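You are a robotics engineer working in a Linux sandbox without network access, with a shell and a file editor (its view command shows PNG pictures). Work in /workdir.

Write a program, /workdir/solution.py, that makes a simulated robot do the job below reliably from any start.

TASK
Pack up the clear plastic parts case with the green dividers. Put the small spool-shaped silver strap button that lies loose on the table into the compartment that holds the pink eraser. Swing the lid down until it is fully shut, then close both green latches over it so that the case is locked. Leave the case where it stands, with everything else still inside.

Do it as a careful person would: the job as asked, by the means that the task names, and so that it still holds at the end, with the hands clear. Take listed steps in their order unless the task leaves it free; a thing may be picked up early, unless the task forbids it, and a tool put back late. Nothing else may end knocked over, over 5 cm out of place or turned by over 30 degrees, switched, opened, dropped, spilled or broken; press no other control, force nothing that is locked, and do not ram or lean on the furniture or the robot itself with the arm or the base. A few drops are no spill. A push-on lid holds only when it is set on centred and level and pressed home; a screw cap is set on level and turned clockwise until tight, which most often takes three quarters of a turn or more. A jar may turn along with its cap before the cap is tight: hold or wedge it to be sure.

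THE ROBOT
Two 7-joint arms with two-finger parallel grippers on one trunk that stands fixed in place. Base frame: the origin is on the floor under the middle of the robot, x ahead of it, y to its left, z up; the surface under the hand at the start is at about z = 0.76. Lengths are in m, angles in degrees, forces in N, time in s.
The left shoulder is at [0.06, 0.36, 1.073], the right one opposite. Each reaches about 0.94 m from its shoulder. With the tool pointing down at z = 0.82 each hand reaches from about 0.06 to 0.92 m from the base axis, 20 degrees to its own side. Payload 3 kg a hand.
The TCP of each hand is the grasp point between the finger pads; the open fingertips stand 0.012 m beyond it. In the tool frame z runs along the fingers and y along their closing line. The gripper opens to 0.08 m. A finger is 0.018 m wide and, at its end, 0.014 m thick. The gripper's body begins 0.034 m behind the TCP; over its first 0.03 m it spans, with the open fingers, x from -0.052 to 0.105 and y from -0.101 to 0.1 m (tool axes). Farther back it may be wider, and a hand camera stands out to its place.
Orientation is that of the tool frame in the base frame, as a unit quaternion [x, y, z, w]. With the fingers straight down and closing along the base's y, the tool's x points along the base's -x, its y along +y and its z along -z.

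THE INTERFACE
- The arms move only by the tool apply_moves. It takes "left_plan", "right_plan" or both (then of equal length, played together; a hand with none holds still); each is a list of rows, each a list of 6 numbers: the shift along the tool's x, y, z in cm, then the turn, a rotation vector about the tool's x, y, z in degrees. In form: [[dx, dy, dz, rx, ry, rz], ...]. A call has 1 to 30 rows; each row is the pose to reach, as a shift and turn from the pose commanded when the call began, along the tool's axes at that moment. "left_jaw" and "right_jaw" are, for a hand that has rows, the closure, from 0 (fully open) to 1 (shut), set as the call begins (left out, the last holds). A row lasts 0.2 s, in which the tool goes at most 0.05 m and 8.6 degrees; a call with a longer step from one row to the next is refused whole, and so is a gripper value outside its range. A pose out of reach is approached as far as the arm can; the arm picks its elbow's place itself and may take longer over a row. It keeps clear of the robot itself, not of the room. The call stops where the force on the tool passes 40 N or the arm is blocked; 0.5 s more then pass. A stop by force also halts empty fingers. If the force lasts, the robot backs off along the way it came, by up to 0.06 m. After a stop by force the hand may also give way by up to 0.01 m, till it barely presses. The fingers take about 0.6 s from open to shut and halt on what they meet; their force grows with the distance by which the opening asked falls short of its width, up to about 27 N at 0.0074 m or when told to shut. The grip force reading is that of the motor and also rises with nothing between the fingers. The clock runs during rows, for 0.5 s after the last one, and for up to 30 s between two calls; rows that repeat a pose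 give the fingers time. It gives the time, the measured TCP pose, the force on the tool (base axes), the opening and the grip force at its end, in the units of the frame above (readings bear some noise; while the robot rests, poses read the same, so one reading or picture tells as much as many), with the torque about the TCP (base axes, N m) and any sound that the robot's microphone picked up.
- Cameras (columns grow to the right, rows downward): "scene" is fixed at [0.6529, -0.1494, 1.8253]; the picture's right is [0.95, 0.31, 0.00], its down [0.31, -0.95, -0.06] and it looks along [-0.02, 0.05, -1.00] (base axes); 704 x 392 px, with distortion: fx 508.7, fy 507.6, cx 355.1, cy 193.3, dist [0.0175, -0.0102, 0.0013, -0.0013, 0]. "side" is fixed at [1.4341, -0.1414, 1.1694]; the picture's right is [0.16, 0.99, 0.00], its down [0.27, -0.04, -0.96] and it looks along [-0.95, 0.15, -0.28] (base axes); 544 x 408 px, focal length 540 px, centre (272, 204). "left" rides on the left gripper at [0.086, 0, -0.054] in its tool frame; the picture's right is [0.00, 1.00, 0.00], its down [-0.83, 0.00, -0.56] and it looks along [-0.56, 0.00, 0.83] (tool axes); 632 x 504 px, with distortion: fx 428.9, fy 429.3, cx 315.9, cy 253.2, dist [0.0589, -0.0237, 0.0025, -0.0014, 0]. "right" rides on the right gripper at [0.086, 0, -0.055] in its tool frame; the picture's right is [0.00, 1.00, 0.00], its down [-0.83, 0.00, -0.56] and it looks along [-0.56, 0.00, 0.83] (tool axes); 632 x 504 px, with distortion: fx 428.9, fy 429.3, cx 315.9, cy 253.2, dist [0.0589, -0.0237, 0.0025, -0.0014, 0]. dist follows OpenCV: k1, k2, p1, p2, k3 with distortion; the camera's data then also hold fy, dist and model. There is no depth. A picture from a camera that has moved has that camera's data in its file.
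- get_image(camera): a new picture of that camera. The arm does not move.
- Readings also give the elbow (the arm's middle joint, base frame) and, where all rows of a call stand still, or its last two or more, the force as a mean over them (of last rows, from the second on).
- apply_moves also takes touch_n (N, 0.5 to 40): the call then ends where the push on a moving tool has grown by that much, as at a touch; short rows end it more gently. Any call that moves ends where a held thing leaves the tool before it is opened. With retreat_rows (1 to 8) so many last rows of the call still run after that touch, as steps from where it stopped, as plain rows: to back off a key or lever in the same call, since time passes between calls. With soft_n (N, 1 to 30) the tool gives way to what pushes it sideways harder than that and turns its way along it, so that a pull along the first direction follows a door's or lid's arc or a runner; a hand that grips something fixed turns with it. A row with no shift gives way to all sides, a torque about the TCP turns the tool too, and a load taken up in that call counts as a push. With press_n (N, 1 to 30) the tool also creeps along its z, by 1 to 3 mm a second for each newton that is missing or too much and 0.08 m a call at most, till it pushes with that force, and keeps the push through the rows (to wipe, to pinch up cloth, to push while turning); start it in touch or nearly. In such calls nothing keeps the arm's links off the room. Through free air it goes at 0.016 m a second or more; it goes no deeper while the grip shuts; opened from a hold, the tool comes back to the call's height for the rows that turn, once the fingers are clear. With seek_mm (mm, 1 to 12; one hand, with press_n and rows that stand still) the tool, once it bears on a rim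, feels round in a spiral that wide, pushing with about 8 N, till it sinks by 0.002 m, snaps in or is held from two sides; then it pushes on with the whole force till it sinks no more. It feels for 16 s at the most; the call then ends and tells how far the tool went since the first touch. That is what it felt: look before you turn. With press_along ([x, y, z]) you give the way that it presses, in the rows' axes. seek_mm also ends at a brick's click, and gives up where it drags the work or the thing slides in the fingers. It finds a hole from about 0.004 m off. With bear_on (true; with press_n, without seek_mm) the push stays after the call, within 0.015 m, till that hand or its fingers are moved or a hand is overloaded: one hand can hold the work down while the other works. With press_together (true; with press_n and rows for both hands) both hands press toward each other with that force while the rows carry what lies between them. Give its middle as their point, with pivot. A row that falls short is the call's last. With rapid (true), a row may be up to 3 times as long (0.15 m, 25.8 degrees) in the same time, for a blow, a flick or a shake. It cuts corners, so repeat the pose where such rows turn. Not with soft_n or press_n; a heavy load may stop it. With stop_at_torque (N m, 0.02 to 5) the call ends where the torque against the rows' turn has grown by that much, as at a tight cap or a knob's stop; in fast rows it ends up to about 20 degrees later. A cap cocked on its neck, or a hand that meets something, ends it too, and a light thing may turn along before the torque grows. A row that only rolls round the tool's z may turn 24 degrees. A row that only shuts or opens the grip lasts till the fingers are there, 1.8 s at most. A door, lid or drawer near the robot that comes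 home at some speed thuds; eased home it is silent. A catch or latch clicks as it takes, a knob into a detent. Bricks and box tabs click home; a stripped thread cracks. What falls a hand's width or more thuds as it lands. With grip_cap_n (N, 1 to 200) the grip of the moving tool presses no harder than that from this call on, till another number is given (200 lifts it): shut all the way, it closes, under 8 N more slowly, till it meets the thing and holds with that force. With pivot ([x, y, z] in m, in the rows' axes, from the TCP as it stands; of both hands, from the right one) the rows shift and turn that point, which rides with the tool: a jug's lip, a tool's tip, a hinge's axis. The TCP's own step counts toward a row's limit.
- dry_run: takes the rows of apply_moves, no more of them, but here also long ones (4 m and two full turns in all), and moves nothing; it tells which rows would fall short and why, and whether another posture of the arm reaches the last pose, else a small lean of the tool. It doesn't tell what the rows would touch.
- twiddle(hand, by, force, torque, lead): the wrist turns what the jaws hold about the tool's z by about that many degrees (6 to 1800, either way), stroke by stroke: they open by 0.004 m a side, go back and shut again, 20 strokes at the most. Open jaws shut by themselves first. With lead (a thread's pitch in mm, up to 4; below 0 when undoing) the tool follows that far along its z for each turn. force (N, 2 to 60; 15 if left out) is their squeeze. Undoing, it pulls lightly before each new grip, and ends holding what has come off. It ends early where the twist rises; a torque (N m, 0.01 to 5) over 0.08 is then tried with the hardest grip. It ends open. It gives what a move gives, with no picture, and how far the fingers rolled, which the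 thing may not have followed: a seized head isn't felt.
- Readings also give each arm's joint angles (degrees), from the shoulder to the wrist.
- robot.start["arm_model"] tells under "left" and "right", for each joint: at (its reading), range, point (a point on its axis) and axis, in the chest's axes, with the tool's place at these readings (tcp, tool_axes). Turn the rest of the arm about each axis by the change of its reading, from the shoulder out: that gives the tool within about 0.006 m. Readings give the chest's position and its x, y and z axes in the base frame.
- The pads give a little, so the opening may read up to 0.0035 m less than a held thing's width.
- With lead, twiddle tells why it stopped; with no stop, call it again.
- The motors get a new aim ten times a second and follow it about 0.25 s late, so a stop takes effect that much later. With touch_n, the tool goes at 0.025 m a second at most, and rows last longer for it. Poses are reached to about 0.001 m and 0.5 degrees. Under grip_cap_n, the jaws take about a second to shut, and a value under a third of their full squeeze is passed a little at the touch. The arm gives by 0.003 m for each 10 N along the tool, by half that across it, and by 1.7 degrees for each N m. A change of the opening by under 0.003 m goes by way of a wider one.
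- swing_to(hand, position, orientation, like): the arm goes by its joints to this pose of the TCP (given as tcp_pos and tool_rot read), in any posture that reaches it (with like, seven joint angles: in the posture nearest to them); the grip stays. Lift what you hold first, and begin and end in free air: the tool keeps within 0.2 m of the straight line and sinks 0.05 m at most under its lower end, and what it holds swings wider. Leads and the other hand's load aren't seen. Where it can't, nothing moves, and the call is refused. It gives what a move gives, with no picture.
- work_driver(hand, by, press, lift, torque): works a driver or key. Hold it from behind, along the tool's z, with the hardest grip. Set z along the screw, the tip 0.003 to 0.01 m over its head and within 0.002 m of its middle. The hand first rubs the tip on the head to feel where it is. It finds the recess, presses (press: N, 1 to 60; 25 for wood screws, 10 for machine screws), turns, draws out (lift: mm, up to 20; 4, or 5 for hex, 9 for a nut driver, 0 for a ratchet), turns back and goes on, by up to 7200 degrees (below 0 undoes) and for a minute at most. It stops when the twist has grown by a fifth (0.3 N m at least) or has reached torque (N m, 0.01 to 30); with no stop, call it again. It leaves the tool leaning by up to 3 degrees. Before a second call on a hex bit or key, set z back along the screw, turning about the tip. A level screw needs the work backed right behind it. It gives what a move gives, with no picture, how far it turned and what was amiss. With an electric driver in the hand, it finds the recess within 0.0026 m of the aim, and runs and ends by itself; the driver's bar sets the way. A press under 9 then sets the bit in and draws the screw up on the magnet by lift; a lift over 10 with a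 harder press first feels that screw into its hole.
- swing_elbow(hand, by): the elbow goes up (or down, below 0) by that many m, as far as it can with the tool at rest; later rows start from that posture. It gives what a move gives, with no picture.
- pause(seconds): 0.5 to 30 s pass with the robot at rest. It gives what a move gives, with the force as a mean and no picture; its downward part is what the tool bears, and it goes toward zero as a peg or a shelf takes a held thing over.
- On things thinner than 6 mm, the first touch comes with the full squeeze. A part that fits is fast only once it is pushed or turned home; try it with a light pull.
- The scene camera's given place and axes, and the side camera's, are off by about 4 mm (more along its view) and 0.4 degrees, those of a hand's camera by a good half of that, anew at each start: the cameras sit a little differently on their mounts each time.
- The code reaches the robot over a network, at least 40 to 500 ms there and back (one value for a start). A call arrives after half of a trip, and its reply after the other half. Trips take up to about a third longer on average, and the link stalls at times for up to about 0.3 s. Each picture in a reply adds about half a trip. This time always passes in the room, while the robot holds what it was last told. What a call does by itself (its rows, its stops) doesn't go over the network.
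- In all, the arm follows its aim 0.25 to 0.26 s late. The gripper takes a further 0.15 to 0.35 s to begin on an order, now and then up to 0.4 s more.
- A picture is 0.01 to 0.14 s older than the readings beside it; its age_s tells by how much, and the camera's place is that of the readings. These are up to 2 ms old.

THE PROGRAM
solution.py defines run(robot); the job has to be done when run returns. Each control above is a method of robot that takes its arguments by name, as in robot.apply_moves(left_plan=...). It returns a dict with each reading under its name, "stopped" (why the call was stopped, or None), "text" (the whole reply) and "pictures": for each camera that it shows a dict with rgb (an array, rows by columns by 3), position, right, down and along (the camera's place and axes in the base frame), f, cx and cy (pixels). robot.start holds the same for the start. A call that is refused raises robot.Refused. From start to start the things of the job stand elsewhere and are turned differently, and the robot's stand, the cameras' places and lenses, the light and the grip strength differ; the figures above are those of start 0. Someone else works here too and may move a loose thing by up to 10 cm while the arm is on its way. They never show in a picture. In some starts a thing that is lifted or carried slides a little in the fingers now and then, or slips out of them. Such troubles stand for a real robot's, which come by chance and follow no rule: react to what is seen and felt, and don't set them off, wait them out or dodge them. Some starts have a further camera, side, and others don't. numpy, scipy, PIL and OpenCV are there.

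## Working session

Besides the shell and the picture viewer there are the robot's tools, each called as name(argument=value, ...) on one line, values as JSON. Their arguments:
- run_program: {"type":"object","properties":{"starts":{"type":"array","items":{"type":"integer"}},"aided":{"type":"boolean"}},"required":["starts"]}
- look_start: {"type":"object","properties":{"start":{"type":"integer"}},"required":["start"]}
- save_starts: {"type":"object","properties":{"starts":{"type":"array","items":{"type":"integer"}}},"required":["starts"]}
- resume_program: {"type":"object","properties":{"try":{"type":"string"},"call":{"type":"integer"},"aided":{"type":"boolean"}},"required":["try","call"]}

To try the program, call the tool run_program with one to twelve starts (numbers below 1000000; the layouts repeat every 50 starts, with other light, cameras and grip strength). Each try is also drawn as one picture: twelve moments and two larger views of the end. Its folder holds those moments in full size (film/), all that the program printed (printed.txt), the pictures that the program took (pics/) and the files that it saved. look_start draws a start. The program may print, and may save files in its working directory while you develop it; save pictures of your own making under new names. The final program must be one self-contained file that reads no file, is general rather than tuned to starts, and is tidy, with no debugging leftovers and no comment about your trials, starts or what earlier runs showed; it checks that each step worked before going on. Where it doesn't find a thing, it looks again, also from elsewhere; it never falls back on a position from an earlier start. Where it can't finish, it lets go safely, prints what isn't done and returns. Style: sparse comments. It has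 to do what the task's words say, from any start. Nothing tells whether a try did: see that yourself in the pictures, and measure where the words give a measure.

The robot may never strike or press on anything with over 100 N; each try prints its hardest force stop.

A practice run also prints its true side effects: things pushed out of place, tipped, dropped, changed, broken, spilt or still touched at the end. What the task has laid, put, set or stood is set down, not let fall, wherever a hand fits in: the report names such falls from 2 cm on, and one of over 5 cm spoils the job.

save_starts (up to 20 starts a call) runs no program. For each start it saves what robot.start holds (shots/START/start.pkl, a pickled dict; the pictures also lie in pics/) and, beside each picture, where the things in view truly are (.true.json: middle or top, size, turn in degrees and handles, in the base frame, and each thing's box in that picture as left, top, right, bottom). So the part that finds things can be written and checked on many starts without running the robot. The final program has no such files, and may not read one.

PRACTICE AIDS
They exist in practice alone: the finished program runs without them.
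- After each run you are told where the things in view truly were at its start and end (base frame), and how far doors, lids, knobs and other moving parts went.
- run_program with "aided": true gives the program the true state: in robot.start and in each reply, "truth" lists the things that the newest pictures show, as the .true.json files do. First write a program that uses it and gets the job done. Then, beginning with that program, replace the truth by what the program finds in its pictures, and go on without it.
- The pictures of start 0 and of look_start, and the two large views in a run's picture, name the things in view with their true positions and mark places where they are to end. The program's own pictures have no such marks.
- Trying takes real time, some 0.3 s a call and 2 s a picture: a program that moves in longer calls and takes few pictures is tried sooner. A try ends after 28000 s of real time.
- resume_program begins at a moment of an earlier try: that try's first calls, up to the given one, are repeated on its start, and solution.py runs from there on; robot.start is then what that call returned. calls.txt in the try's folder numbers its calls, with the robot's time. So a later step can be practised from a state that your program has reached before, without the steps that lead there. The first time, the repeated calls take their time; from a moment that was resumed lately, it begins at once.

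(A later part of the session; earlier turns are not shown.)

run_program(starts=[1009,1061,1115,1167,1224,1275,1326,1378,1429,1481])

```text
start 1009: the program ran to its end; ended at 230 s after 94 calls; force stops 0; side effects: none; picture: runs/028_start1009/film.png
truly, at the start (base frame, m): strap button middle [0.531, 0.222, 0.768], turned 87.0 degrees; parts case middle [0.66, -0.216, 0.777], turned 176.0 degrees; parts case lid middle [0.655, -0.299, 0.857], turned to 100.0 degrees (shut 0.0, open 115.0); green latch middle [0.744, -0.131, 0.776], turned to 80.0 degrees (shut 0.0, open 80.0); green latch middle [0.581, -0.121, 0.776], turned to 80.0 degrees (shut 0.0, open 80.0); clip-on tuner middle [0.432, -0.365, 0.825], turned 176.0 degrees; high e string tuning key middle [0.545, -0.321, 0.828], turned to -0.0 degrees (shut 0.0, open 360.0); low e string tuning key middle [0.538, -0.431, 0.828], turned to 0.0 degrees (shut 0.0, open 360.0); b string tuning key middle [0.509, -0.318, 0.82], turned to -0.0 degrees (shut 0.0, open 360.0); a string tuning key middle [0.501, -0.429, 0.82], turned to 0.0 degrees (shut 0.0, open 360.0); g string tuning key middle [0.472, -0.316, 0.811], turned to -0.0 degrees (shut 0.0, open 360.0); d string tuning key middle [0.464, -0.426, 0.811], turned to 0.0 degrees (shut 0.0, open 360.0); spray cap middle [0.526, -0.05, 0.876], turned -180.0 degrees; spray button middle [0.526, -0.05, 0.877], slid to -0.0 (shut 0.0, open 0.004); spare neck tuning key middle [0.519, 0.341, 0.843], turned to 0.0 degrees (shut 0.0, open 360.0); neck rest middle [0.636, -0.382, 0.808], turned 176.0 degrees
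truly, at the end (base frame, m): strap button middle [0.599, -0.204, 0.771], turned -93.0 degrees; parts case middle [0.665, -0.208, 0.777], turned 177.0 degrees; parts case lid middle [0.665, -0.208, 0.801], turned to -0.0 degrees (shut 0.0, open 115.0); green latch middle [0.747, -0.148, 0.793], turned to -0.0 degrees (shut 0.0, open 80.0); green latch middle [0.584, -0.139, 0.793], turned to -0.0 degrees (shut 0.0, open 80.0); tuner power key middle [0.429, -0.349, 0.843], slid to -0.0 (shut 0.0, open 0.002); spare neck tuning key middle [0.448, 0.429, 0.837], turned to -0.0 degrees (shut 0.0, open 360.0); spare neck tuning key middle [0.483, 0.441, 0.843], turned to -0.0 degrees (shut 0.0, open 360.0); clip-on tuner middle [0.432, -0.365, 0.825], turned 176.0 degrees; spare neck tuning key middle [0.412, 0.416, 0.831], turned to -0.0 degrees (shut 0.0, open 360.0); spare neck tuning key middle [0.484, 0.328, 0.837], turned to 0.0 degrees (shut 0.0, open 360.0); spare neck tuning key middle [0.519, 0.341, 0.843], turned to 0.0 degrees (shut 0.0, open 360.0); a string tuning key middle [0.501, -0.429, 0.82], turned to 0.0 degrees (shut 0.0, open 360.0); d string tuning key middle [0.464, -0.426, 0.811], turned to 0.0 degrees (shut 0.0, open 360.0); spare neck tuning key middle [0.449, 0.315, 0.831], turned to 0.0 degrees (shut 0.0, open 360.0); low e string tuning key middle [0.538, -0.431, 0.828], turned to 0.0 degrees (shut 0.0, open 360.0)
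truly, parts that move: parts case lid turns from 0 (shut) to 115 (open) degrees: 100 at the start, -0 to 100 on the way, -0 at the end; green latch turns from 0 (shut) to 80 (open) degrees: 80 at the start, 80 to 80 on the way, 80 at the end; green latch turns from 0 (shut) to 80 (open) degrees: 80 at the start, 80 to 80 on the way, 80 at the end; high e string tuning key turns from 0 (shut) to 360 (open) degrees: -0 at the start, -0 to -0 on the way, -0 at the end; low e string tuning key turns from 0 (shut) to 360 (open) degrees: 0 at the start, 0 to 0 on the way, 0 at the end; b string tuning key turns from 0 (shut) to 360 (open) degrees: -0 at the start, -0 to -0 on the way, -0 at the end; a string tuning key turns from 0 (shut) to 360 (open) degrees: 0 at the start, 0 to 0 on the way, 0 at the end; g string tuning key turns from 0 (shut) to 360 (open) degrees: -0 at the start, -0 to -0 on the way, -0 at the end

start 1061: the program ran to its end; ended at 227 s after 98 calls; force stops 0; side effects: none; picture: runs/028_start1061/film.png
truly, at the start (base frame, m): strap button middle [0.56, 0.21, 0.768], turned 30.0 degrees; parts case middle [0.66, -0.216, 0.777], turned 176.0 degrees; parts case lid middle [0.655, -0.299, 0.857], turned to 100.0 degrees (shut 0.0, open 115.0); green latch middle [0.744, -0.131, 0.776], turned to 80.0 degrees (shut 0.0, open 80.0); green latch middle [0.581, -0.121, 0.776], turned to 80.0 degrees (shut 0.0, open 80.0); high e string tuning key middle [0.545, -0.321, 0.828], turned to -0.0 degrees (shut 0.0, open 360.0); b string tuning key middle [0.509, -0.318, 0.82], turned to -0.0 degrees (shut 0.0, open 360.0); low e string tuning key middle [0.538, -0.431, 0.828], turned to 0.0 degrees (shut 0.0, open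 360.0); g string tuning key middle [0.472, -0.316, 0.811], turned to -0.0 degrees (shut 0.0, open 360.0); clip-on tuner middle [0.432, -0.365, 0.825], turned 176.0 degrees; a string tuning key middle [0.501, -0.429, 0.82], turned to 0.0 degrees (shut 0.0, open 360.0); neck rest middle [0.636, -0.382, 0.808], turned 176.0 degrees; d string tuning key middle [0.464, -0.426, 0.811], turned to 0.0 degrees (shut 0.0, open 360.0); bone nut middle [0.59, -0.241, 0.767], turned -172.0 degrees; spray cap middle [0.526, -0.05, 0.876], turned -180.0 degrees; spray button middle [0.526, -0.05, 0.877], slid to -0.0 (shut 0.0, open 0.004)
truly, at the end (base frame, m): strap button middle [0.596, -0.214, 0.771], turned 86.0 degrees; parts case middle [0.662, -0.219, 0.777], turned 176.0 degrees; parts case lid middle [0.662, -0.218, 0.801], turned to -0.0 degrees (shut 0.0, open 115.0); green latch middle [0.745, -0.16, 0.793], turned to -0.0 degrees (shut 0.0, open 80.0); green latch middle [0.582, -0.148, 0.793], turned to -0.0 degrees (shut 0.0, open 80.0); spare neck tuning key middle [0.448, 0.429, 0.837], turned to -0.0 degrees (shut 0.0, open 360.0); tuner power key middle [0.429, -0.349, 0.843], slid to -0.0 (shut 0.0, open 0.002); spare neck tuning key middle [0.412, 0.416, 0.831], turned to -0.0 degrees (shut 0.0, open 360.0); clip-on tuner middle [0.432, -0.365, 0.825], turned 176.0 degrees; spare neck tuning key middle [0.484, 0.328, 0.837], turned to 0.0 degrees (shut 0.0, open 360.0); spare neck tuning key middle [0.519, 0.341, 0.843], turned to 0.0 degrees (shut 0.0, open 360.0); spare neck tuning key middle [0.449, 0.315, 0.831], turned to 0.0 degrees (shut 0.0, open 360.0); a string tuning key middle [0.501, -0.429, 0.82], turned to -0.0 degrees (shut 0.0, open 360.0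); d string tuning key middle [0.464, -0.426, 0.811], turned to -0.0 degrees (shut 0.0, open 360.0); low e string tuning key middle [0.538, -0.431, 0.828], turned to -0.0 degrees (shut 0.0, open 360.0); b string tuning key middle [0.509, -0.318, 0.82], turned to -0.0 degrees (shut 0.0, open 360.0)
truly, parts that move: parts case lid turns from 0 (shut) to 115 (open) degrees: 100 at the start, -0 to 100 on the way, -0 at the end; green latch turns from 0 (shut) to 80 (open) degrees: 80 at the start, 80 to 80 on the way, 80 at the end; green latch turns from 0 (shut) to 80 (open) degrees: 80 at the start, 80 to 80 on the way, 80 at the end; high e string tuning key turns from 0 (shut) to 360 (open) degrees: -0 at the start, -0 to -0 on the way, -0 at the end; b string tuning key turns from 0 (shut) to 360 (open) degrees: -0 at the start, -0 to -0 on the way, -0 at the end; low e string tuning key turns from 0 (shut) to 360 (open) degrees: 0 at the start, 0 to 0 on the way, -0 at the end; g string tuning key turns from 0 (shut) to 360 (open) degrees: -0 at the start, -0 to -0 on the way, -0 at the end; a string tuning key turns from 0 (shut) to 360 (open) degrees: 0 at the start, 0 to 0 on the way, -0 at the end

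start 1115: the program ran to its end; ended at 235 s after 97 calls; force stops 0; side effects: none; picture: runs/028_start1115/film.png
truly, at the start (base frame, m): strap button middle [0.801, 0.17, 0.768], turned 24.0 degrees; parts case middle [0.66, -0.266, 0.777], turned 176.0 degrees; parts case lid middle [0.655, -0.349, 0.857], turned to 100.0 degrees (shut 0.0, open 115.0); green latch middle [0.744, -0.181, 0.776], turned to 80.0 degrees (shut 0.0, open 80.0); green latch middle [0.581, -0.171, 0.776], turned to 80.0 degrees (shut 0.0, open 80.0); tuner power key middle [0.429, -0.399, 0.843], slid to -0.0 (shut 0.0, open 0.002); clip-on tuner middle [0.432, -0.415, 0.825], turned 176.0 degrees; g string tuning key middle [0.471, -0.366, 0.811], turned to -0.0 degrees (shut 0.0, open 360.0); b string tuning key middle [0.508, -0.369, 0.82], turned to -0.0 degrees (shut 0.0, open 360.0); spray cap middle [0.526, -0.101, 0.876], turned 180.0 degrees; spray button middle [0.526, -0.101, 0.877], slid to -0.0 (shut 0.0, open 0.004); high e string tuning key middle [0.545, -0.371, 0.828], turned to -0.0 degrees (shut 0.0, open 360.0); spare neck tuning key middle [0.519, 0.291, 0.843], turned to 0.0 degrees (shut 0.0, open 360.0); spare neck tuning key middle [0.484, 0.278, 0.837], turned to 0.0 degrees (shut 0.0, open 360.0); d string tuning key middle [0.464, -0.477, 0.811], turned to 0.0 degrees (shut 0.0, open 360.0); spare neck tuning key middle [0.449, 0.265, 0.831], turned to 0.0 degrees (shut 0.0, open 360.0)
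truly, at the end (base frame, m): strap button middle [0.603, -0.264, 0.771], turned -159.0 degrees; parts case middle [0.66, -0.266, 0.777], turned 177.0 degrees; parts case lid middle [0.66, -0.265, 0.801], turned to -0.0 degrees (shut 0.0, open 115.0); green latch middle [0.743, -0.206, 0.793], turned to -0.0 degrees (shut 0.0, open 80.0); green latch middle [0.579, -0.196, 0.793], turned to -0.0 degrees (shut 0.0, open 80.0); tuner power key middle [0.429, -0.399, 0.843], slid to -0.0 (shut 0.0, open 0.002); spare neck tuning key middle [0.483, 0.391, 0.843], turned to -0.0 degrees (shut 0.0, open 360.0); spare neck tuning key middle [0.448, 0.378, 0.837], turned to -0.0 degrees (shut 0.0, open 360.0); clip-on tuner middle [0.432, -0.415, 0.825], turned 176.0 degrees; spare neck tuning key middle [0.413, 0.366, 0.831], turned to -0.0 degrees (shut 0.0, open 360.0); d string tuning key middle [0.464, -0.477, 0.811], turned to -0.0 degrees (shut 0.0, open 360.0); a string tuning key middle [0.501, -0.479, 0.82], turned to -0.0 degrees (shut 0.0, open 360.0); g string tuning key middle [0.471, -0.366, 0.811], turned to -0.0 degrees (shut 0.0, open 360.0); b string tuning key middle [0.508, -0.369, 0.82], turned to -0.0 degrees (shut 0.0, open 360.0); spare neck tuning key middle [0.519, 0.291, 0.843], turned to 0.0 degrees (shut 0.0, open 360.0); low e string tuning key middle [0.538, -0.482, 0.828], turned to -0.0 degrees (shut 0.0, open 360.0)
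truly, parts that move: parts case lid turns from 0 (shut) to 115 (open) degrees: 100 at the start, -0 to 100.1 on the way, -0 at the end; green latch turns from 0 (shut) to 80 (open) degrees: 80 at the start, 80 to 80 on the way, 80 at the end; green latch turns from 0 (shut) to 80 (open) degrees: 80 at the start, -0 to 80 on the way, -0 at the end; tuner power key slides from 0 (shut) to 2 (open) mm: -0 at the start, -0 to -0 on the way, -0 at the end; g string tuning key turns from 0 (shut) to 360 (open) degrees: -0 at the start, -0 to -0 on the way, -0 at the end; b string tuning key turns from 0 (shut) to 360 (open) degrees: -0 at the start, -0 to -0 on the way, -0 at the end; spray button slides from 0 (shut) to 4 (open) mm: -0 at the start, -0 to -0 on the way, -0 at the end; high e string tuning key turns from 0 (shut) to 360 (open) degrees: -0 at the start, -0 to -0 on the way, -0 at the end

start 1167: the program ran to its end; ended at 209 s after 97 calls; force stops 0; side effects: none; picture: runs/028_start1167/film.png
truly, at the start (base frame, m): strap button middle [0.71, 0.215, 0.768], turned -145.0 degrees; parts case middle [0.66, -0.216, 0.777], turned 176.0 degrees; parts case lid middle [0.655, -0.299, 0.857], turned to 100.0 degrees (shut 0.0, open 115.0); green latch middle [0.744, -0.131, 0.776], turned to 80.0 degrees (shut 0.0, open 80.0); green latch middle [0.581, -0.121, 0.776], turned to 80.0 degrees (shut 0.0, open 80.0); spare neck tuning key middle [0.519, 0.341, 0.843], turned to 0.0 degrees (shut 0.0, open 360.0); spare neck tuning key middle [0.484, 0.328, 0.837], turned to 0.0 degrees (shut 0.0, open 360.0); spray cap middle [0.526, -0.05, 0.876], turned -180.0 degrees; spray button middle [0.526, -0.05, 0.877], slid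 to -0.0 (shut 0.0, open 0.004); spare neck tuning key middle [0.449, 0.315, 0.831], turned to 0.0 degrees (shut 0.0, open 360.0); bridge pin middle [0.61, 0.209, 0.765], turned -144.0 degrees; bridge pin middle [0.624, 0.2, 0.765], turned -130.0 degrees; bridge pin middle [0.631, 0.183, 0.765], turned -124.0 degrees; sheet of plastic film middle [0.632, 0.202, 0.76], its own corners [[0.635, 0.262, 0.76], [0.572, 0.205, 0.761], [0.629, 0.142, 0.76], [0.692, 0.198, 0.76]], 100% lying open; clip-on tuner middle [0.432, -0.365, 0.825], turned 176.0 degrees; low e string tuning key middle [0.538, -0.431, 0.828], turned to 0.0 degrees (shut 0.0, open 360.0)
truly, at the end (base frame, m): strap button middle [0.595, -0.208, 0.771], turned 87.0 degrees; parts case middle [0.662, -0.213, 0.777], turned 176.0 degrees; parts case lid middle [0.662, -0.212, 0.801], turned to -0.0 degrees (shut 0.0, open 115.0); green latch middle [0.745, -0.153, 0.793], turned to -0.0 degrees (shut 0.0, open 80.0); green latch middle [0.582, -0.143, 0.793], turned to -0.0 degrees (shut 0.0, open 80.0); tuner power key middle [0.429, -0.349, 0.843], slid to -0.0 (shut 0.0, open 0.002); clip-on tuner middle [0.432, -0.365, 0.825], turned 176.0 degrees; spare neck tuning key middle [0.484, 0.328, 0.837], turned to 0.0 degrees (shut 0.0, open 360.0); spare neck tuning key middle [0.519, 0.341, 0.843], turned to 0.0 degrees (shut 0.0, open 360.0); spare neck tuning key middle [0.449, 0.315, 0.831], turned to 0.0 degrees (shut 0.0, open 360.0); a string tuning key middle [0.501, -0.429, 0.82], turned to -0.0 degrees (shut 0.0, open 360.0); d string tuning key middle [0.464, -0.426, 0.811], turned to -0.0 degrees (shut 0.0, open 360.0); low e string tuning key middle [0.538, -0.431, 0.828], turned to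 -0.0 degrees (shut 0.0, open 360.0); b string tuning key middle [0.509, -0.318, 0.82], turned to -0.0 degrees (shut 0.0, open 360.0); g string tuning key middle [0.472, -0.316, 0.811], turned to -0.0 degrees (shut 0.0, open 360.0); high e string tuning key middle [0.545, -0.321, 0.828], turned to -0.0 degrees (shut 0.0, open 360.0)
truly, parts that move: parts case lid turns from 0 (shut) to 115 (open) degrees: 100 at the start, -0 to 100 on the way, -0 at the end; green latch turns from 0 (shut) to 80 (open) degrees: 80 at the start, 80 to 80 on the way, 80 at the end; green latch turns from 0 (shut) to 80 (open) degrees: 80 at the start, 80 to 80 on the way, 80 at the end; spare neck tuning key turns from 0 (shut) to 360 (open) degrees: 0 at the start, 0 to 0 on the way, 0 at the end; spare neck tuning key turns from 0 (shut) to 360 (open) degrees: 0 at the start, 0 to 0 on the way, 0 at the end; spray button slides from 0 (shut) to 4 (open) mm: -0 at the start, -0 to -0 on the way, -0 at the end; spare neck tuning key turns from 0 (shut) to 360 (open) degrees: 0 at the start, 0 to 0 on the way, 0 at the end; low e string tuning key turns from 0 (shut) to 360 (open) degrees: 0 at the start, 0 to 0 on the way, -0 at the end

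start 1224: the program ran to its end; ended at 194 s after 96 calls; force stops 0; side effects: none; picture: runs/028_start1224/film.png
truly, at the start (base frame, m): strap button middle [0.728, 0.212, 0.768], turned -70.0 degrees; parts case middle [0.66, -0.216, 0.777], turned 176.0 degrees; parts case lid middle [0.655, -0.299, 0.857], turned to 100.0 degrees (shut 0.0, open 115.0); green latch middle [0.744, -0.131, 0.776], turned to 80.0 degrees (shut 0.0, open 80.0); green latch middle [0.581, -0.121, 0.776], turned to 80.0 degrees (shut 0.0, open 80.0); tuner power key middle [0.429, -0.349, 0.843], slid to -0.0 (shut 0.0, open 0.002); clip-on tuner middle [0.432, -0.365, 0.825], turned 176.0 degrees; b string tuning key middle [0.509, -0.318, 0.82], turned to -0.0 degrees (shut 0.0, open 360.0); high e string tuning key middle [0.545, -0.321, 0.828], turned to -0.0 degrees (shut 0.0, open 360.0); g string tuning key middle [0.472, -0.316, 0.811], turned to -0.0 degrees (shut 0.0, open 360.0); spray cap middle [0.526, -0.05, 0.876], turned -180.0 degrees; spray button middle [0.526, -0.05, 0.877], slid to -0.0 (shut 0.0, open 0.004); a string tuning key middle [0.501, -0.429, 0.82], turned to 0.0 degrees (shut 0.0, open 360.0); low e string tuning key middle [0.538, -0.431, 0.828], turned to 0.0 degrees (shut 0.0, open 360.0); d string tuning key middle [0.464, -0.426, 0.811], turned to 0.0 degrees (shut 0.0, open 360.0); bone nut middle [0.59, -0.241, 0.767], turned -172.0 degrees
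truly, at the end (base frame, m): strap button middle [0.596, -0.212, 0.771], turned -95.0 degrees; parts case middle [0.663, -0.214, 0.777], turned 176.0 degrees; parts case lid middle [0.663, -0.214, 0.801], turned to -0.0 degrees (shut 0.0, open 115.0); green latch middle [0.746, -0.155, 0.793], turned to -0.0 degrees (shut 0.0, open 80.0); green latch middle [0.583, -0.144, 0.793], turned to -0.0 degrees (shut 0.0, open 80.0); spare neck tuning key middle [0.448, 0.429, 0.837], turned to -0.0 degrees (shut 0.0, open 360.0); spare neck tuning key middle [0.483, 0.441, 0.843], turned to -0.0 degrees (shut 0.0, open 360.0); tuner power key middle [0.429, -0.349, 0.843], slid to -0.0 (shut 0.0, open 0.002); spare neck tuning key middle [0.412, 0.416, 0.831], turned to -0.0 degrees (shut 0.0, open 360.0); clip-on tuner middle [0.432, -0.365, 0.825], turned 176.0 degrees; spare neck tuning key middle [0.484, 0.328, 0.837], turned to 0.0 degrees (shut 0.0, open 360.0); spare neck tuning key middle [0.519, 0.341, 0.843], turned to 0.0 degrees (shut 0.0, open 360.0); spare neck tuning key middle [0.449, 0.315, 0.831], turned to 0.0 degrees (shut 0.0, open 360.0); a string tuning key middle [0.501, -0.429, 0.82], turned to -0.0 degrees (shut 0.0, open 360.0); d string tuning key middle [0.464, -0.426, 0.811], turned to -0.0 degrees (shut 0.0, open 360.0); low e string tuning key middle [0.538, -0.431, 0.828], turned to -0.0 degrees (shut 0.0, open 360.0)
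truly, parts that move: parts case lid turns from 0 (shut) to 115 (open) degrees: 100 at the start, -0 to 100 on the way, -0 at the end; green latch turns from 0 (shut) to 80 (open) degrees: 80 at the start, 80 to 80 on the way, 80 at the end; green latch turns from 0 (shut) to 80 (open) degrees: 80 at the start, 80 to 80 on the way, 80 at the end; tuner power key slides from 0 (shut) to 2 (open) mm: -0 at the start, -0 to -0 on the way, -0 at the end; b string tuning key turns from 0 (shut) to 360 (open) degrees: -0 at the start, -0 to -0 on the way, -0 at the end; high e string tuning key turns from 0 (shut) to 360 (open) degrees: -0 at the start, -0 to -0 on the way, -0 at the end; g string tuning key turns from 0 (shut) to 360 (open) degrees: -0 at the start, -0 to -0 on the way, -0 at the end; spray button slides from 0 (shut) to 4 (open) mm: -0 at the start, -0 to -0 on the way, -0 at the end

start 1275: the program ran to its end; ended at 225 s after 96 calls; force stops 0; side effects: none; picture: runs/028_start1275/film.png
truly, at the start (base frame, m): strap button middle [0.723, 0.225, 0.768], turned -162.0 degrees; parts case middle [0.71, -0.216, 0.777], turned 176.0 degrees; parts case lid middle [0.705, -0.299, 0.857], turned to 100.0 degrees (shut 0.0, open 115.0); green latch middle [0.794, -0.131, 0.776], turned to 80.0 degrees (shut 0.0, open 80.0); green latch middle [0.631, -0.121, 0.776], turned to 80.0 degrees (shut 0.0, open 80.0); tuner power key middle [0.479, -0.349, 0.843], slid to -0.0 (shut 0.0, open 0.002); clip-on tuner middle [0.482, -0.365, 0.825], turned 176.0 degrees; spray cap middle [0.576, -0.051, 0.876], turned 180.0 degrees; spray button middle [0.576, -0.051, 0.877], slid to -0.0 (shut 0.0, open 0.004); b string tuning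 key middle [0.558, -0.319, 0.82], turned to -0.0 degrees (shut 0.0, open 360.0); high e string tuning key middle [0.595, -0.321, 0.828], turned to -0.0 degrees (shut 0.0, open 360.0); g string tuning key middle [0.521, -0.316, 0.811], turned to -0.0 degrees (shut 0.0, open 360.0); a string tuning key middle [0.551, -0.429, 0.82], turned to 0.0 degrees (shut 0.0, open 360.0); low e string tuning key middle [0.588, -0.432, 0.828], turned to 0.0 degrees (shut 0.0, open 360.0); d string tuning key middle [0.514, -0.427, 0.811], turned to 0.0 degrees (shut 0.0, open 360.0); spare neck tuning key middle [0.569, 0.341, 0.843], turned to 0.0 degrees (shut 0.0, open 360.0)
truly, at the end (base frame, m): strap button middle [0.658, -0.203, 0.771], turned 17.0 degrees; parts case middle [0.716, -0.209, 0.777], turned 177.0 degrees; parts case lid middle [0.716, -0.208, 0.801], turned to -0.0 degrees (shut 0.0, open 115.0); green latch middle [0.799, -0.149, 0.793], turned to -0.0 degrees (shut 0.0, open 80.0); green latch middle [0.636, -0.139, 0.793], turned to -0.0 degrees (shut 0.0, open 80.0); tuner power key middle [0.479, -0.349, 0.843], slid to -0.0 (shut 0.0, open 0.002); clip-on tuner middle [0.482, -0.365, 0.825], turned 176.0 degrees; spare neck tuning key middle [0.499, 0.315, 0.831], turned to 0.0 degrees (shut 0.0, open 360.0); spare neck tuning key middle [0.534, 0.328, 0.837], turned to 0.0 degrees (shut 0.0, open 360.0); d string tuning key middle [0.514, -0.427, 0.811], turned to -0.0 degrees (shut 0.0, open 360.0); spare neck tuning key middle [0.569, 0.341, 0.843], turned to 0.0 degrees (shut 0.0, open 360.0); a string tuning key middle [0.551, -0.429, 0.82], turned to -0.0 degrees (shut 0.0, open 360.0); low e string tuning key middle [0.588, -0.432, 0.828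], turned to -0.0 degrees (shut 0.0, open 360.0); g string tuning key middle [0.521, -0.316, 0.811], turned to -0.0 degrees (shut 0.0, open 360.0); b string tuning key middle [0.558, -0.319, 0.82], turned to -0.0 degrees (shut 0.0, open 360.0); high e string tuning key middle [0.595, -0.321, 0.828], turned to -0.0 degrees (shut 0.0, open 360.0)
truly, parts that move: parts case lid turns from 0 (shut) to 115 (open) degrees: 100 at the start, -0 to 100 on the way, -0 at the end; green latch turns from 0 (shut) to 80 (open) degrees: 80 at the start, 76.3 to 80 on the way, 76.3 at the end; green latch turns from 0 (shut) to 80 (open) degrees: 80 at the start, 80 to 80 on the way, 80 at the end; tuner power key slides from 0 (shut) to 2 (open) mm: -0 at the start, -0 to -0 on the way, -0 at the end; spray button slides from 0 (shut) to 4 (open) mm: -0 at the start, -0 to -0 on the way, -0 at the end; b string tuning key turns from 0 (shut) to 360 (open) degrees: -0 at the start, -0 to -0 on the way, -0 at the end; high e string tuning key turns from 0 (shut) to 360 (open) degrees: -0 at the start, -0 to -0 on the way, -0 at the end; g string tuning key turns from 0 (shut) to 360 (open) degrees: -0 at the start, -0 to -0 on the way, -0 at the end

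start 1326: the program ran to its end; ended at 224 s after 97 calls; force stops 0; side effects: none; picture: runs/028_start1326/film.png
truly, at the start (base frame, m): strap button middle [0.809, 0.154, 0.768], turned -105.0 degrees; parts case middle [0.66, -0.266, 0.777], turned 176.0 degrees; parts case lid middle [0.655, -0.349, 0.857], turned to 100.0 degrees (shut 0.0, open 115.0); green latch middle [0.744, -0.181, 0.776], turned to 80.0 degrees (shut 0.0, open 80.0); green latch middle [0.581, -0.171, 0.776], turned to 80.0 degrees (shut 0.0, open 80.0); low e string tuning key middle [0.538, -0.481, 0.828], turned to 0.0 degrees (shut 0.0, open 360.0); clip-on tuner middle [0.432, -0.415, 0.825], turned 176.0 degrees; a string tuning key middle [0.501, -0.479, 0.82], turned to 0.0 degrees (shut 0.0, open 360.0); high e string tuning key middle [0.545, -0.371, 0.828], turned to -0.0 degrees (shut 0.0, open 360.0); b string tuning key middle [0.509, -0.368, 0.82], turned to -0.0 degrees (shut 0.0, open 360.0); d string tuning key middle [0.464, -0.476, 0.811], turned to 0.0 degrees (shut 0.0, open 360.0); g string tuning key middle [0.472, -0.366, 0.811], turned to -0.0 degrees (shut 0.0, open 360.0); neck rest middle [0.636, -0.432, 0.808], turned 176.0 degrees; spare neck tuning key middle [0.483, 0.391, 0.843], turned to -0.0 degrees (shut 0.0, open 360.0); spare neck tuning key middle [0.448, 0.379, 0.837], turned to -0.0 degrees (shut 0.0, open 360.0); spare neck tuning key middle [0.412, 0.366, 0.831], turned to -0.0 degrees (shut 0.0, open 360.0)
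truly, at the end (base frame, m): strap button middle [0.596, -0.261, 0.771], turned 86.0 degrees; parts case middle [0.663, -0.264, 0.777], turned 176.0 degrees; parts case lid middle [0.663, -0.264, 0.801], turned to -0.0 degrees (shut 0.0, open 115.0); green latch middle [0.746, -0.205, 0.793], turned to -0.0 degrees (shut 0.0, open 80.0); green latch middle [0.583, -0.194, 0.793], turned to -0.0 degrees (shut 0.0, open 80.0); tuner power key middle [0.429, -0.399, 0.843], slid to -0.0 (shut 0.0, open 0.002); clip-on tuner middle [0.432, -0.415, 0.825], turned 176.0 degrees; spare neck tuning key middle [0.483, 0.391, 0.843], turned to -0.0 degrees (shut 0.0, open 360.0); spare neck tuning key middle [0.448, 0.379, 0.837], turned to -0.0 degrees (shut 0.0, open 360.0); spare neck tuning key middle [0.412, 0.366, 0.831], turned to -0.0 degrees (shut 0.0, open 360.0); d string tuning key middle [0.464, -0.476, 0.811], turned to 0.0 degrees (shut 0.0, open 360.0); a string tuning key middle [0.501, -0.479, 0.82], turned to 0.0 degrees (shut 0.0, open 360.0); g string tuning key middle [0.472, -0.366, 0.811], turned to -0.0 degrees (shut 0.0, open 360.0); b string tuning key middle [0.509, -0.368, 0.82], turned to -0.0 degrees (shut 0.0, open 360.0); low e string tuning key middle [0.538, -0.481, 0.828], turned to 0.0 degrees (shut 0.0, open 360.0); high e string tuning key middle [0.545, -0.371, 0.828], turned to -0.0 degrees (shut 0.0, open 360.0)
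truly, parts that move: parts case lid turns from 0 (shut) to 115 (open) degrees: 100 at the start, -0 to 100 on the way, -0 at the end; green latch turns from 0 (shut) to 80 (open) degrees: 80 at the start, 80 to 80 on the way, 80 at the end; green latch turns from 0 (shut) to 80 (open) degrees: 80 at the start, 80 to 80 on the way, 80 at the end; low e string tuning key turns from 0 (shut) to 360 (open) degrees: 0 at the start, 0 to 0 on the way, 0 at the end; a string tuning key turns from 0 (shut) to 360 (open) degrees: 0 at the start, 0 to 0 on the way, 0 at the end; high e string tuning key turns from 0 (shut) to 360 (open) degrees: -0 at the start, -0 to -0 on the way, -0 at the end; b string tuning key turns from 0 (shut) to 360 (open) degrees: -0 at the start, -0 to -0 on the way, -0 at the end; d string tuning key turns from 0 (shut) to 360 (open) degrees: 0 at the start, 0 to 0 on the way, 0 at the end

start 1378: the program ran to its end; ended at 194 s after 97 calls; force stops 0; side effects: none; picture: runs/028_start1378/film.png
truly, at the start (base frame, m): strap button middle [0.56, 0.206, 0.768], turned -110.0 degrees; parts case middle [0.66, -0.216, 0.777], turned 176.0 degrees; parts case lid middle [0.655, -0.299, 0.857], turned to 100.0 degrees (shut 0.0, open 115.0); green latch middle [0.744, -0.131, 0.776], turned to 80.0 degrees (shut 0.0, open 80.0); green latch middle [0.581, -0.121, 0.776], turned to 80.0 degrees (shut 0.0, open 80.0); high e string tuning key middle [0.545, -0.321, 0.828], turned to -0.0 degrees (shut 0.0, open 360.0); b string tuning key middle [0.509, -0.318, 0.82], turned to -0.0 degrees (shut 0.0, open 360.0); clip-on tuner middle [0.432, -0.365, 0.825], turned 176.0 degrees; low e string tuning key middle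 [0.538, -0.431, 0.828], turned to 0.0 degrees (shut 0.0, open 360.0); g string tuning key middle [0.472, -0.316, 0.811], turned to -0.0 degrees (shut 0.0, open 360.0); a string tuning key middle [0.501, -0.429, 0.82], turned to 0.0 degrees (shut 0.0, open 360.0); d string tuning key middle [0.464, -0.426, 0.811], turned to 0.0 degrees (shut 0.0, open 360.0); spare neck tuning key middle [0.519, 0.341, 0.843], turned to 0.0 degrees (shut 0.0, open 360.0); neck rest middle [0.636, -0.382, 0.808], turned 176.0 degrees; spare neck tuning key middle [0.484, 0.328, 0.837], turned to 0.0 degrees (shut 0.0, open 360.0); bridge pin middle [0.624, 0.2, 0.765], turned -130.0 degrees
truly, at the end (base frame, m): strap button middle [0.605, -0.204, 0.771], turned -5.0 degrees; parts case middle [0.661, -0.211, 0.777], turned 177.0 degrees; parts case lid middle [0.661, -0.21, 0.801], turned to -0.0 degrees (shut 0.0, open 115.0); green latch middle [0.743, -0.151, 0.793], turned to -0.0 degrees (shut 0.0, open 80.0); green latch middle [0.58, -0.142, 0.793], turned to -0.0 degrees (shut 0.0, open 80.0); spare neck tuning key middle [0.448, 0.429, 0.837], turned to -0.0 degrees (shut 0.0, open 360.0); spare neck tuning key middle [0.483, 0.441, 0.843], turned to -0.0 degrees (shut 0.0, open 360.0); tuner power key middle [0.429, -0.349, 0.843], slid to -0.0 (shut 0.0, open 0.002); spare neck tuning key middle [0.412, 0.416, 0.831], turned to -0.0 degrees (shut 0.0, open 360.0); clip-on tuner middle [0.432, -0.365, 0.825], turned 176.0 degrees; spare neck tuning key middle [0.484, 0.328, 0.837], turned to 0.0 degrees (shut 0.0, open 360.0); spare neck tuning key middle [0.519, 0.341, 0.843], turned to 0.0 degrees (shut 0.0, open 360.0); spare neck tuning key middle [0.449, 0.315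, 0.831], turned to 0.0 degrees (shut 0.0, open 360.0); a string tuning key middle [0.501, -0.429, 0.82], turned to -0.0 degrees (shut 0.0, open 360.0); d string tuning key middle [0.464, -0.426, 0.811], turned to -0.0 degrees (shut 0.0, open 360.0); low e string tuning key middle [0.538, -0.431, 0.828], turned to -0.0 degrees (shut 0.0, open 360.0)
truly, parts that move: parts case lid turns from 0 (shut) to 115 (open) degrees: 100 at the start, -0 to 100.1 on the way, -0 at the end; green latch turns from 0 (shut) to 80 (open) degrees: 80 at the start, 80 to 80 on the way, 80 at the end; green latch turns from 0 (shut) to 80 (open) degrees: 80 at the start, 80 to 80 on the way, 80 at the end; high e string tuning key turns from 0 (shut) to 360 (open) degrees: -0 at the start, -0 to -0 on the way, -0 at the end; b string tuning key turns from 0 (shut) to 360 (open) degrees: -0 at the start, -0 to -0 on the way, -0 at the end; low e string tuning key turns from 0 (shut) to 360 (open) degrees: 0 at the start, 0 to 0 on the way, -0 at the end; g string tuning key turns from 0 (shut) to 360 (open) degrees: -0 at the start, -0 to -0 on the way, -0 at the end; a string tuning key turns from 0 (shut) to 360 (open) degrees: 0 at the start, 0 to 0 on the way, -0 at the end

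start 1429: the program ran to its end; ended at 219 s after 96 calls; force stops 0; side effects: none; picture: runs/028_start1429/film.png
truly, at the start (base frame, m): strap button middle [0.764, 0.233, 0.768], turned 179.0 degrees; parts case middle [0.71, -0.216, 0.777], turned 176.0 degrees; parts case lid middle [0.705, -0.299, 0.857], turned to 100.0 degrees (shut 0.0, open 115.0); green latch middle [0.794, -0.131, 0.776], turned to 80.0 degrees (shut 0.0, open 80.0); green latch middle [0.631, -0.121, 0.776], turned to 80.0 degrees (shut 0.0, open 80.0); tuner power key middle [0.479, -0.349, 0.843], slid to -0.0 (shut 0.0, open 0.002); clip-on tuner middle [0.482, -0.365, 0.825], turned 176.0 degrees; high e string tuning key middle [0.595, -0.321, 0.828], turned to -0.0 degrees (shut 0.0, open 360.0); b string tuning key middle [0.559, -0.318, 0.82], turned to -0.0 degrees (shut 0.0, open 360.0); g string tuning key middle [0.522, -0.316, 0.811], turned to -0.0 degrees (shut 0.0, open 360.0); low e string tuning key middle [0.588, -0.431, 0.828], turned to 0.0 degrees (shut 0.0, open 360.0); a string tuning key middle [0.551, -0.429, 0.82], turned to 0.0 degrees (shut 0.0, open 360.0); d string tuning key middle [0.514, -0.426, 0.811], turned to 0.0 degrees (shut 0.0, open 360.0); spare neck tuning key middle [0.569, 0.341, 0.843], turned to 0.0 degrees (shut 0.0, open 360.0); spare neck tuning key middle [0.534, 0.328, 0.837], turned to 0.0 degrees (shut 0.0, open 360.0); bridge pin middle [0.674, 0.2, 0.765], turned -130.0 degrees
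truly, at the end (base frame, m): strap button middle [0.654, -0.203, 0.771], turned -2.0 degrees; parts case middle [0.711, -0.209, 0.777], turned 177.0 degrees; parts case lid middle [0.711, -0.208, 0.801], turned to -0.0 degrees (shut 0.0, open 115.0); green latch middle [0.794, -0.149, 0.793], turned to -0.0 degrees (shut 0.0, open 80.0); green latch middle [0.631, -0.139, 0.793], turned to -0.0 degrees (shut 0.0, open 80.0); tuner power key middle [0.479, -0.349, 0.843], slid to -0.0 (shut 0.0, open 0.002); spare neck tuning key middle [0.462, 0.416, 0.831], turned to -0.0 degrees (shut 0.0, open 360.0); spare neck tuning key middle [0.498, 0.429, 0.837], turned to -0.0 degrees (shut 0.0, open 360.0); clip-on tuner middle [0.482, -0.365, 0.825], turned 176.0 degrees; spare neck tuning key middle [0.533, 0.441, 0.843], turned to -0.0 degrees (shut 0.0, open 360.0); spare neck tuning key middle [0.499, 0.315, 0.831], turned to 0.0 degrees (shut 0.0, open 360.0); spare neck tuning key middle [0.534, 0.328, 0.837], turned to 0.0 degrees (shut 0.0, open 360.0); d string tuning key middle [0.514, -0.426, 0.811], turned to -0.0 degrees (shut 0.0, open 360.0); spare neck tuning key middle [0.569, 0.341, 0.843], turned to 0.0 degrees (shut 0.0, open 360.0); a string tuning key middle [0.551, -0.429, 0.82], turned to -0.0 degrees (shut 0.0, open 360.0); low e string tuning key middle [0.588, -0.431, 0.828], turned to -0.0 degrees (shut 0.0, open 360.0)
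truly, parts that move: parts case lid turns from 0 (shut) to 115 (open) degrees: 100 at the start, -0 to 100.1 on the way, -0 at the end; green latch turns from 0 (shut) to 80 (open) degrees: 80 at the start, 80 to 80 on the way, 80 at the end; green latch turns from 0 (shut) to 80 (open) degrees: 80 at the start, 80 to 80 on the way, 80 at the end; tuner power key slides from 0 (shut) to 2 (open) mm: -0 at the start, -0 to -0 on the way, -0 at the end; high e string tuning key turns from 0 (shut) to 360 (open) degrees: -0 at the start, -0 to -0 on the way, -0 at the end; b string tuning key turns from 0 (shut) to 360 (open) degrees: -0 at the start, -0 to -0 on the way, -0 at the end; g string tuning key turns from 0 (shut) to 360 (open) degrees: -0 at the start, -0 to -0 on the way, -0 at the end; low e string tuning key turns from 0 (shut) to 360 (open) degrees: 0 at the start, 0 to 0 on the way, -0 at the end

start 1481: the program ran to its end; ended at 219 s after 97 calls; force stops 0; side effects: none; picture: runs/028_start1481/film.png
truly, at the start (base frame, m): strap button middle [0.561, 0.219, 0.767], turned -96.0 degrees; parts case middle [0.71, -0.266, 0.777], turned 176.0 degrees; parts case lid middle [0.705, -0.349, 0.857], turned to 100.0 degrees (shut 0.0, open 115.0); green latch middle [0.794, -0.181, 0.776], turned to 80.0 degrees (shut 0.0, open 80.0); green latch middle [0.631, -0.171, 0.776], turned to 80.0 degrees (shut 0.0, open 80.0); tuner power key middle [0.479, -0.399, 0.843], slid to -0.0 (shut 0.0, open 0.002); clip-on tuner middle [0.482, -0.415, 0.825], turned 176.0 degrees; g string tuning key middle [0.522, -0.366, 0.811], turned to -0.0 degrees (shut 0.0, open 360.0); b string tuning key middle [0.559, -0.368,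 0.82], turned to -0.0 degrees (shut 0.0, open 360.0); high e string tuning key middle [0.595, -0.371, 0.828], turned to -0.0 degrees (shut 0.0, open 360.0); d string tuning key middle [0.514, -0.476, 0.811], turned to 0.0 degrees (shut 0.0, open 360.0); a string tuning key middle [0.551, -0.479, 0.82], turned to 0.0 degrees (shut 0.0, open 360.0); low e string tuning key middle [0.588, -0.481, 0.828], turned to 0.0 degrees (shut 0.0, open 360.0); spray cap middle [0.576, -0.1, 0.876], turned -180.0 degrees; spray button middle [0.576, -0.1, 0.877], slid to -0.0 (shut 0.0, open 0.004); spare neck tuning key middle [0.499, 0.265, 0.831], turned to 0.0 degrees (shut 0.0, open 360.0)
truly, at the end (base frame, m): strap button middle [0.644, -0.258, 0.771], turned -132.0 degrees; parts case middle [0.712, -0.265, 0.777], turned 177.0 degrees; parts case lid middle [0.712, -0.264, 0.801], turned to -0.0 degrees (shut 0.0, open 115.0); green latch middle [0.795, -0.205, 0.793], turned to -0.0 degrees (shut 0.0, open 80.0); green latch middle [0.632, -0.195, 0.793], turned to -0.0 degrees (shut 0.0, open 80.0); tuner power key middle [0.479, -0.399, 0.843], slid to -0.0 (shut 0.0, open 0.002); clip-on tuner middle [0.482, -0.415, 0.825], turned 176.0 degrees; spare neck tuning key middle [0.498, 0.379, 0.837], turned to -0.0 degrees (shut 0.0, open 360.0); spare neck tuning key middle [0.462, 0.366, 0.831], turned to -0.0 degrees (shut 0.0, open 360.0); spare neck tuning key middle [0.533, 0.391, 0.843], turned to -0.0 degrees (shut 0.0, open 360.0); d string tuning key middle [0.514, -0.476, 0.811], turned to 0.0 degrees (shut 0.0, open 360.0); g string tuning key middle [0.522, -0.366, 0.811], turned to -0.0 degrees (shut 0.0, open 360.0); a string tuning key middle [0.551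, -0.479, 0.82], turned to 0.0 degrees (shut 0.0, open 360.0); b string tuning key middle [0.559, -0.368, 0.82], turned to -0.0 degrees (shut 0.0, open 360.0); spare neck tuning key middle [0.534, 0.278, 0.837], turned to 0.0 degrees (shut 0.0, open 360.0); spare neck tuning key middle [0.499, 0.265, 0.831], turned to 0.0 degrees (shut 0.0, open 360.0)
truly, parts that move: parts case lid turns from 0 (shut) to 115 (open) degrees: 100 at the start, -0 to 100 on the way, -0 at the end; green latch turns from 0 (shut) to 80 (open) degrees: 80 at the start, 80 to 80 on the way, 80 at the end; green latch turns from 0 (shut) to 80 (open) degrees: 80 at the start, 80 to 80 on the way, 80 at the end; tuner power key slides from 0 (shut) to 2 (open) mm: -0 at the start, -0 to -0 on the way, -0 at the end; g string tuning key turns from 0 (shut) to 360 (open) degrees: -0 at the start, -0 to -0 on the way, -0 at the end; b string tuning key turns from 0 (shut) to 360 (open) degrees: -0 at the start, -0 to -0 on the way, -0 at the end; high e string tuning key turns from 0 (shut) to 360 (open) degrees: -0 at the start, -0 to -0 on the way, -0 at the end; d string tuning key turns from 0 (shut) to 360 (open) degrees: 0 at the start, 0 to 0 on the way, 0 at the end
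```

```bash
cd /workdir && cp solution.py final_028.py && ls runs/028_start1009/pics | tail -8 && cat > ends.py <<'E'
import sys,glob,cv2,numpy as np
tiles=[]
def tile(f,label):
    im=cv2.imread(f)[0:400,100:540]; im=cv2.resize(im,(385,350),interpolation=cv2.INTER_AREA)
    cv2.putText(im,label,(4,18),0,0.6,(0,255,255),2); return im
ds=sorted(glob.glob(f'runs/{sys.argv[1]}_*'))
for d in ds:
    fs=sorted(glob.glob(d+'/pics/*_right.png')); tiles.append(tile(fs[-1],d.split('start')[1]+' end'))
if len(tiles)<12:
    fs=sorted(glob.glob(ds[0]+'/pics/*_right.png')); tiles.append(tile(fs[-3],'before latching'))
while len(tiles)%4: tiles.append(0*tiles[0])
cv2.imwrite('ends.png',np.vstack([np.hstack(tiles[i:i+4]) for i in range(0,len(tiles),4)]))
E
python ends.py 028; cat runs/028_*/printed.txt | head
```

```text
072_right.json
072_right.png
080_right.json
080_right.png
097_right.json
097_right.png
117_right.json
117_right.png
```

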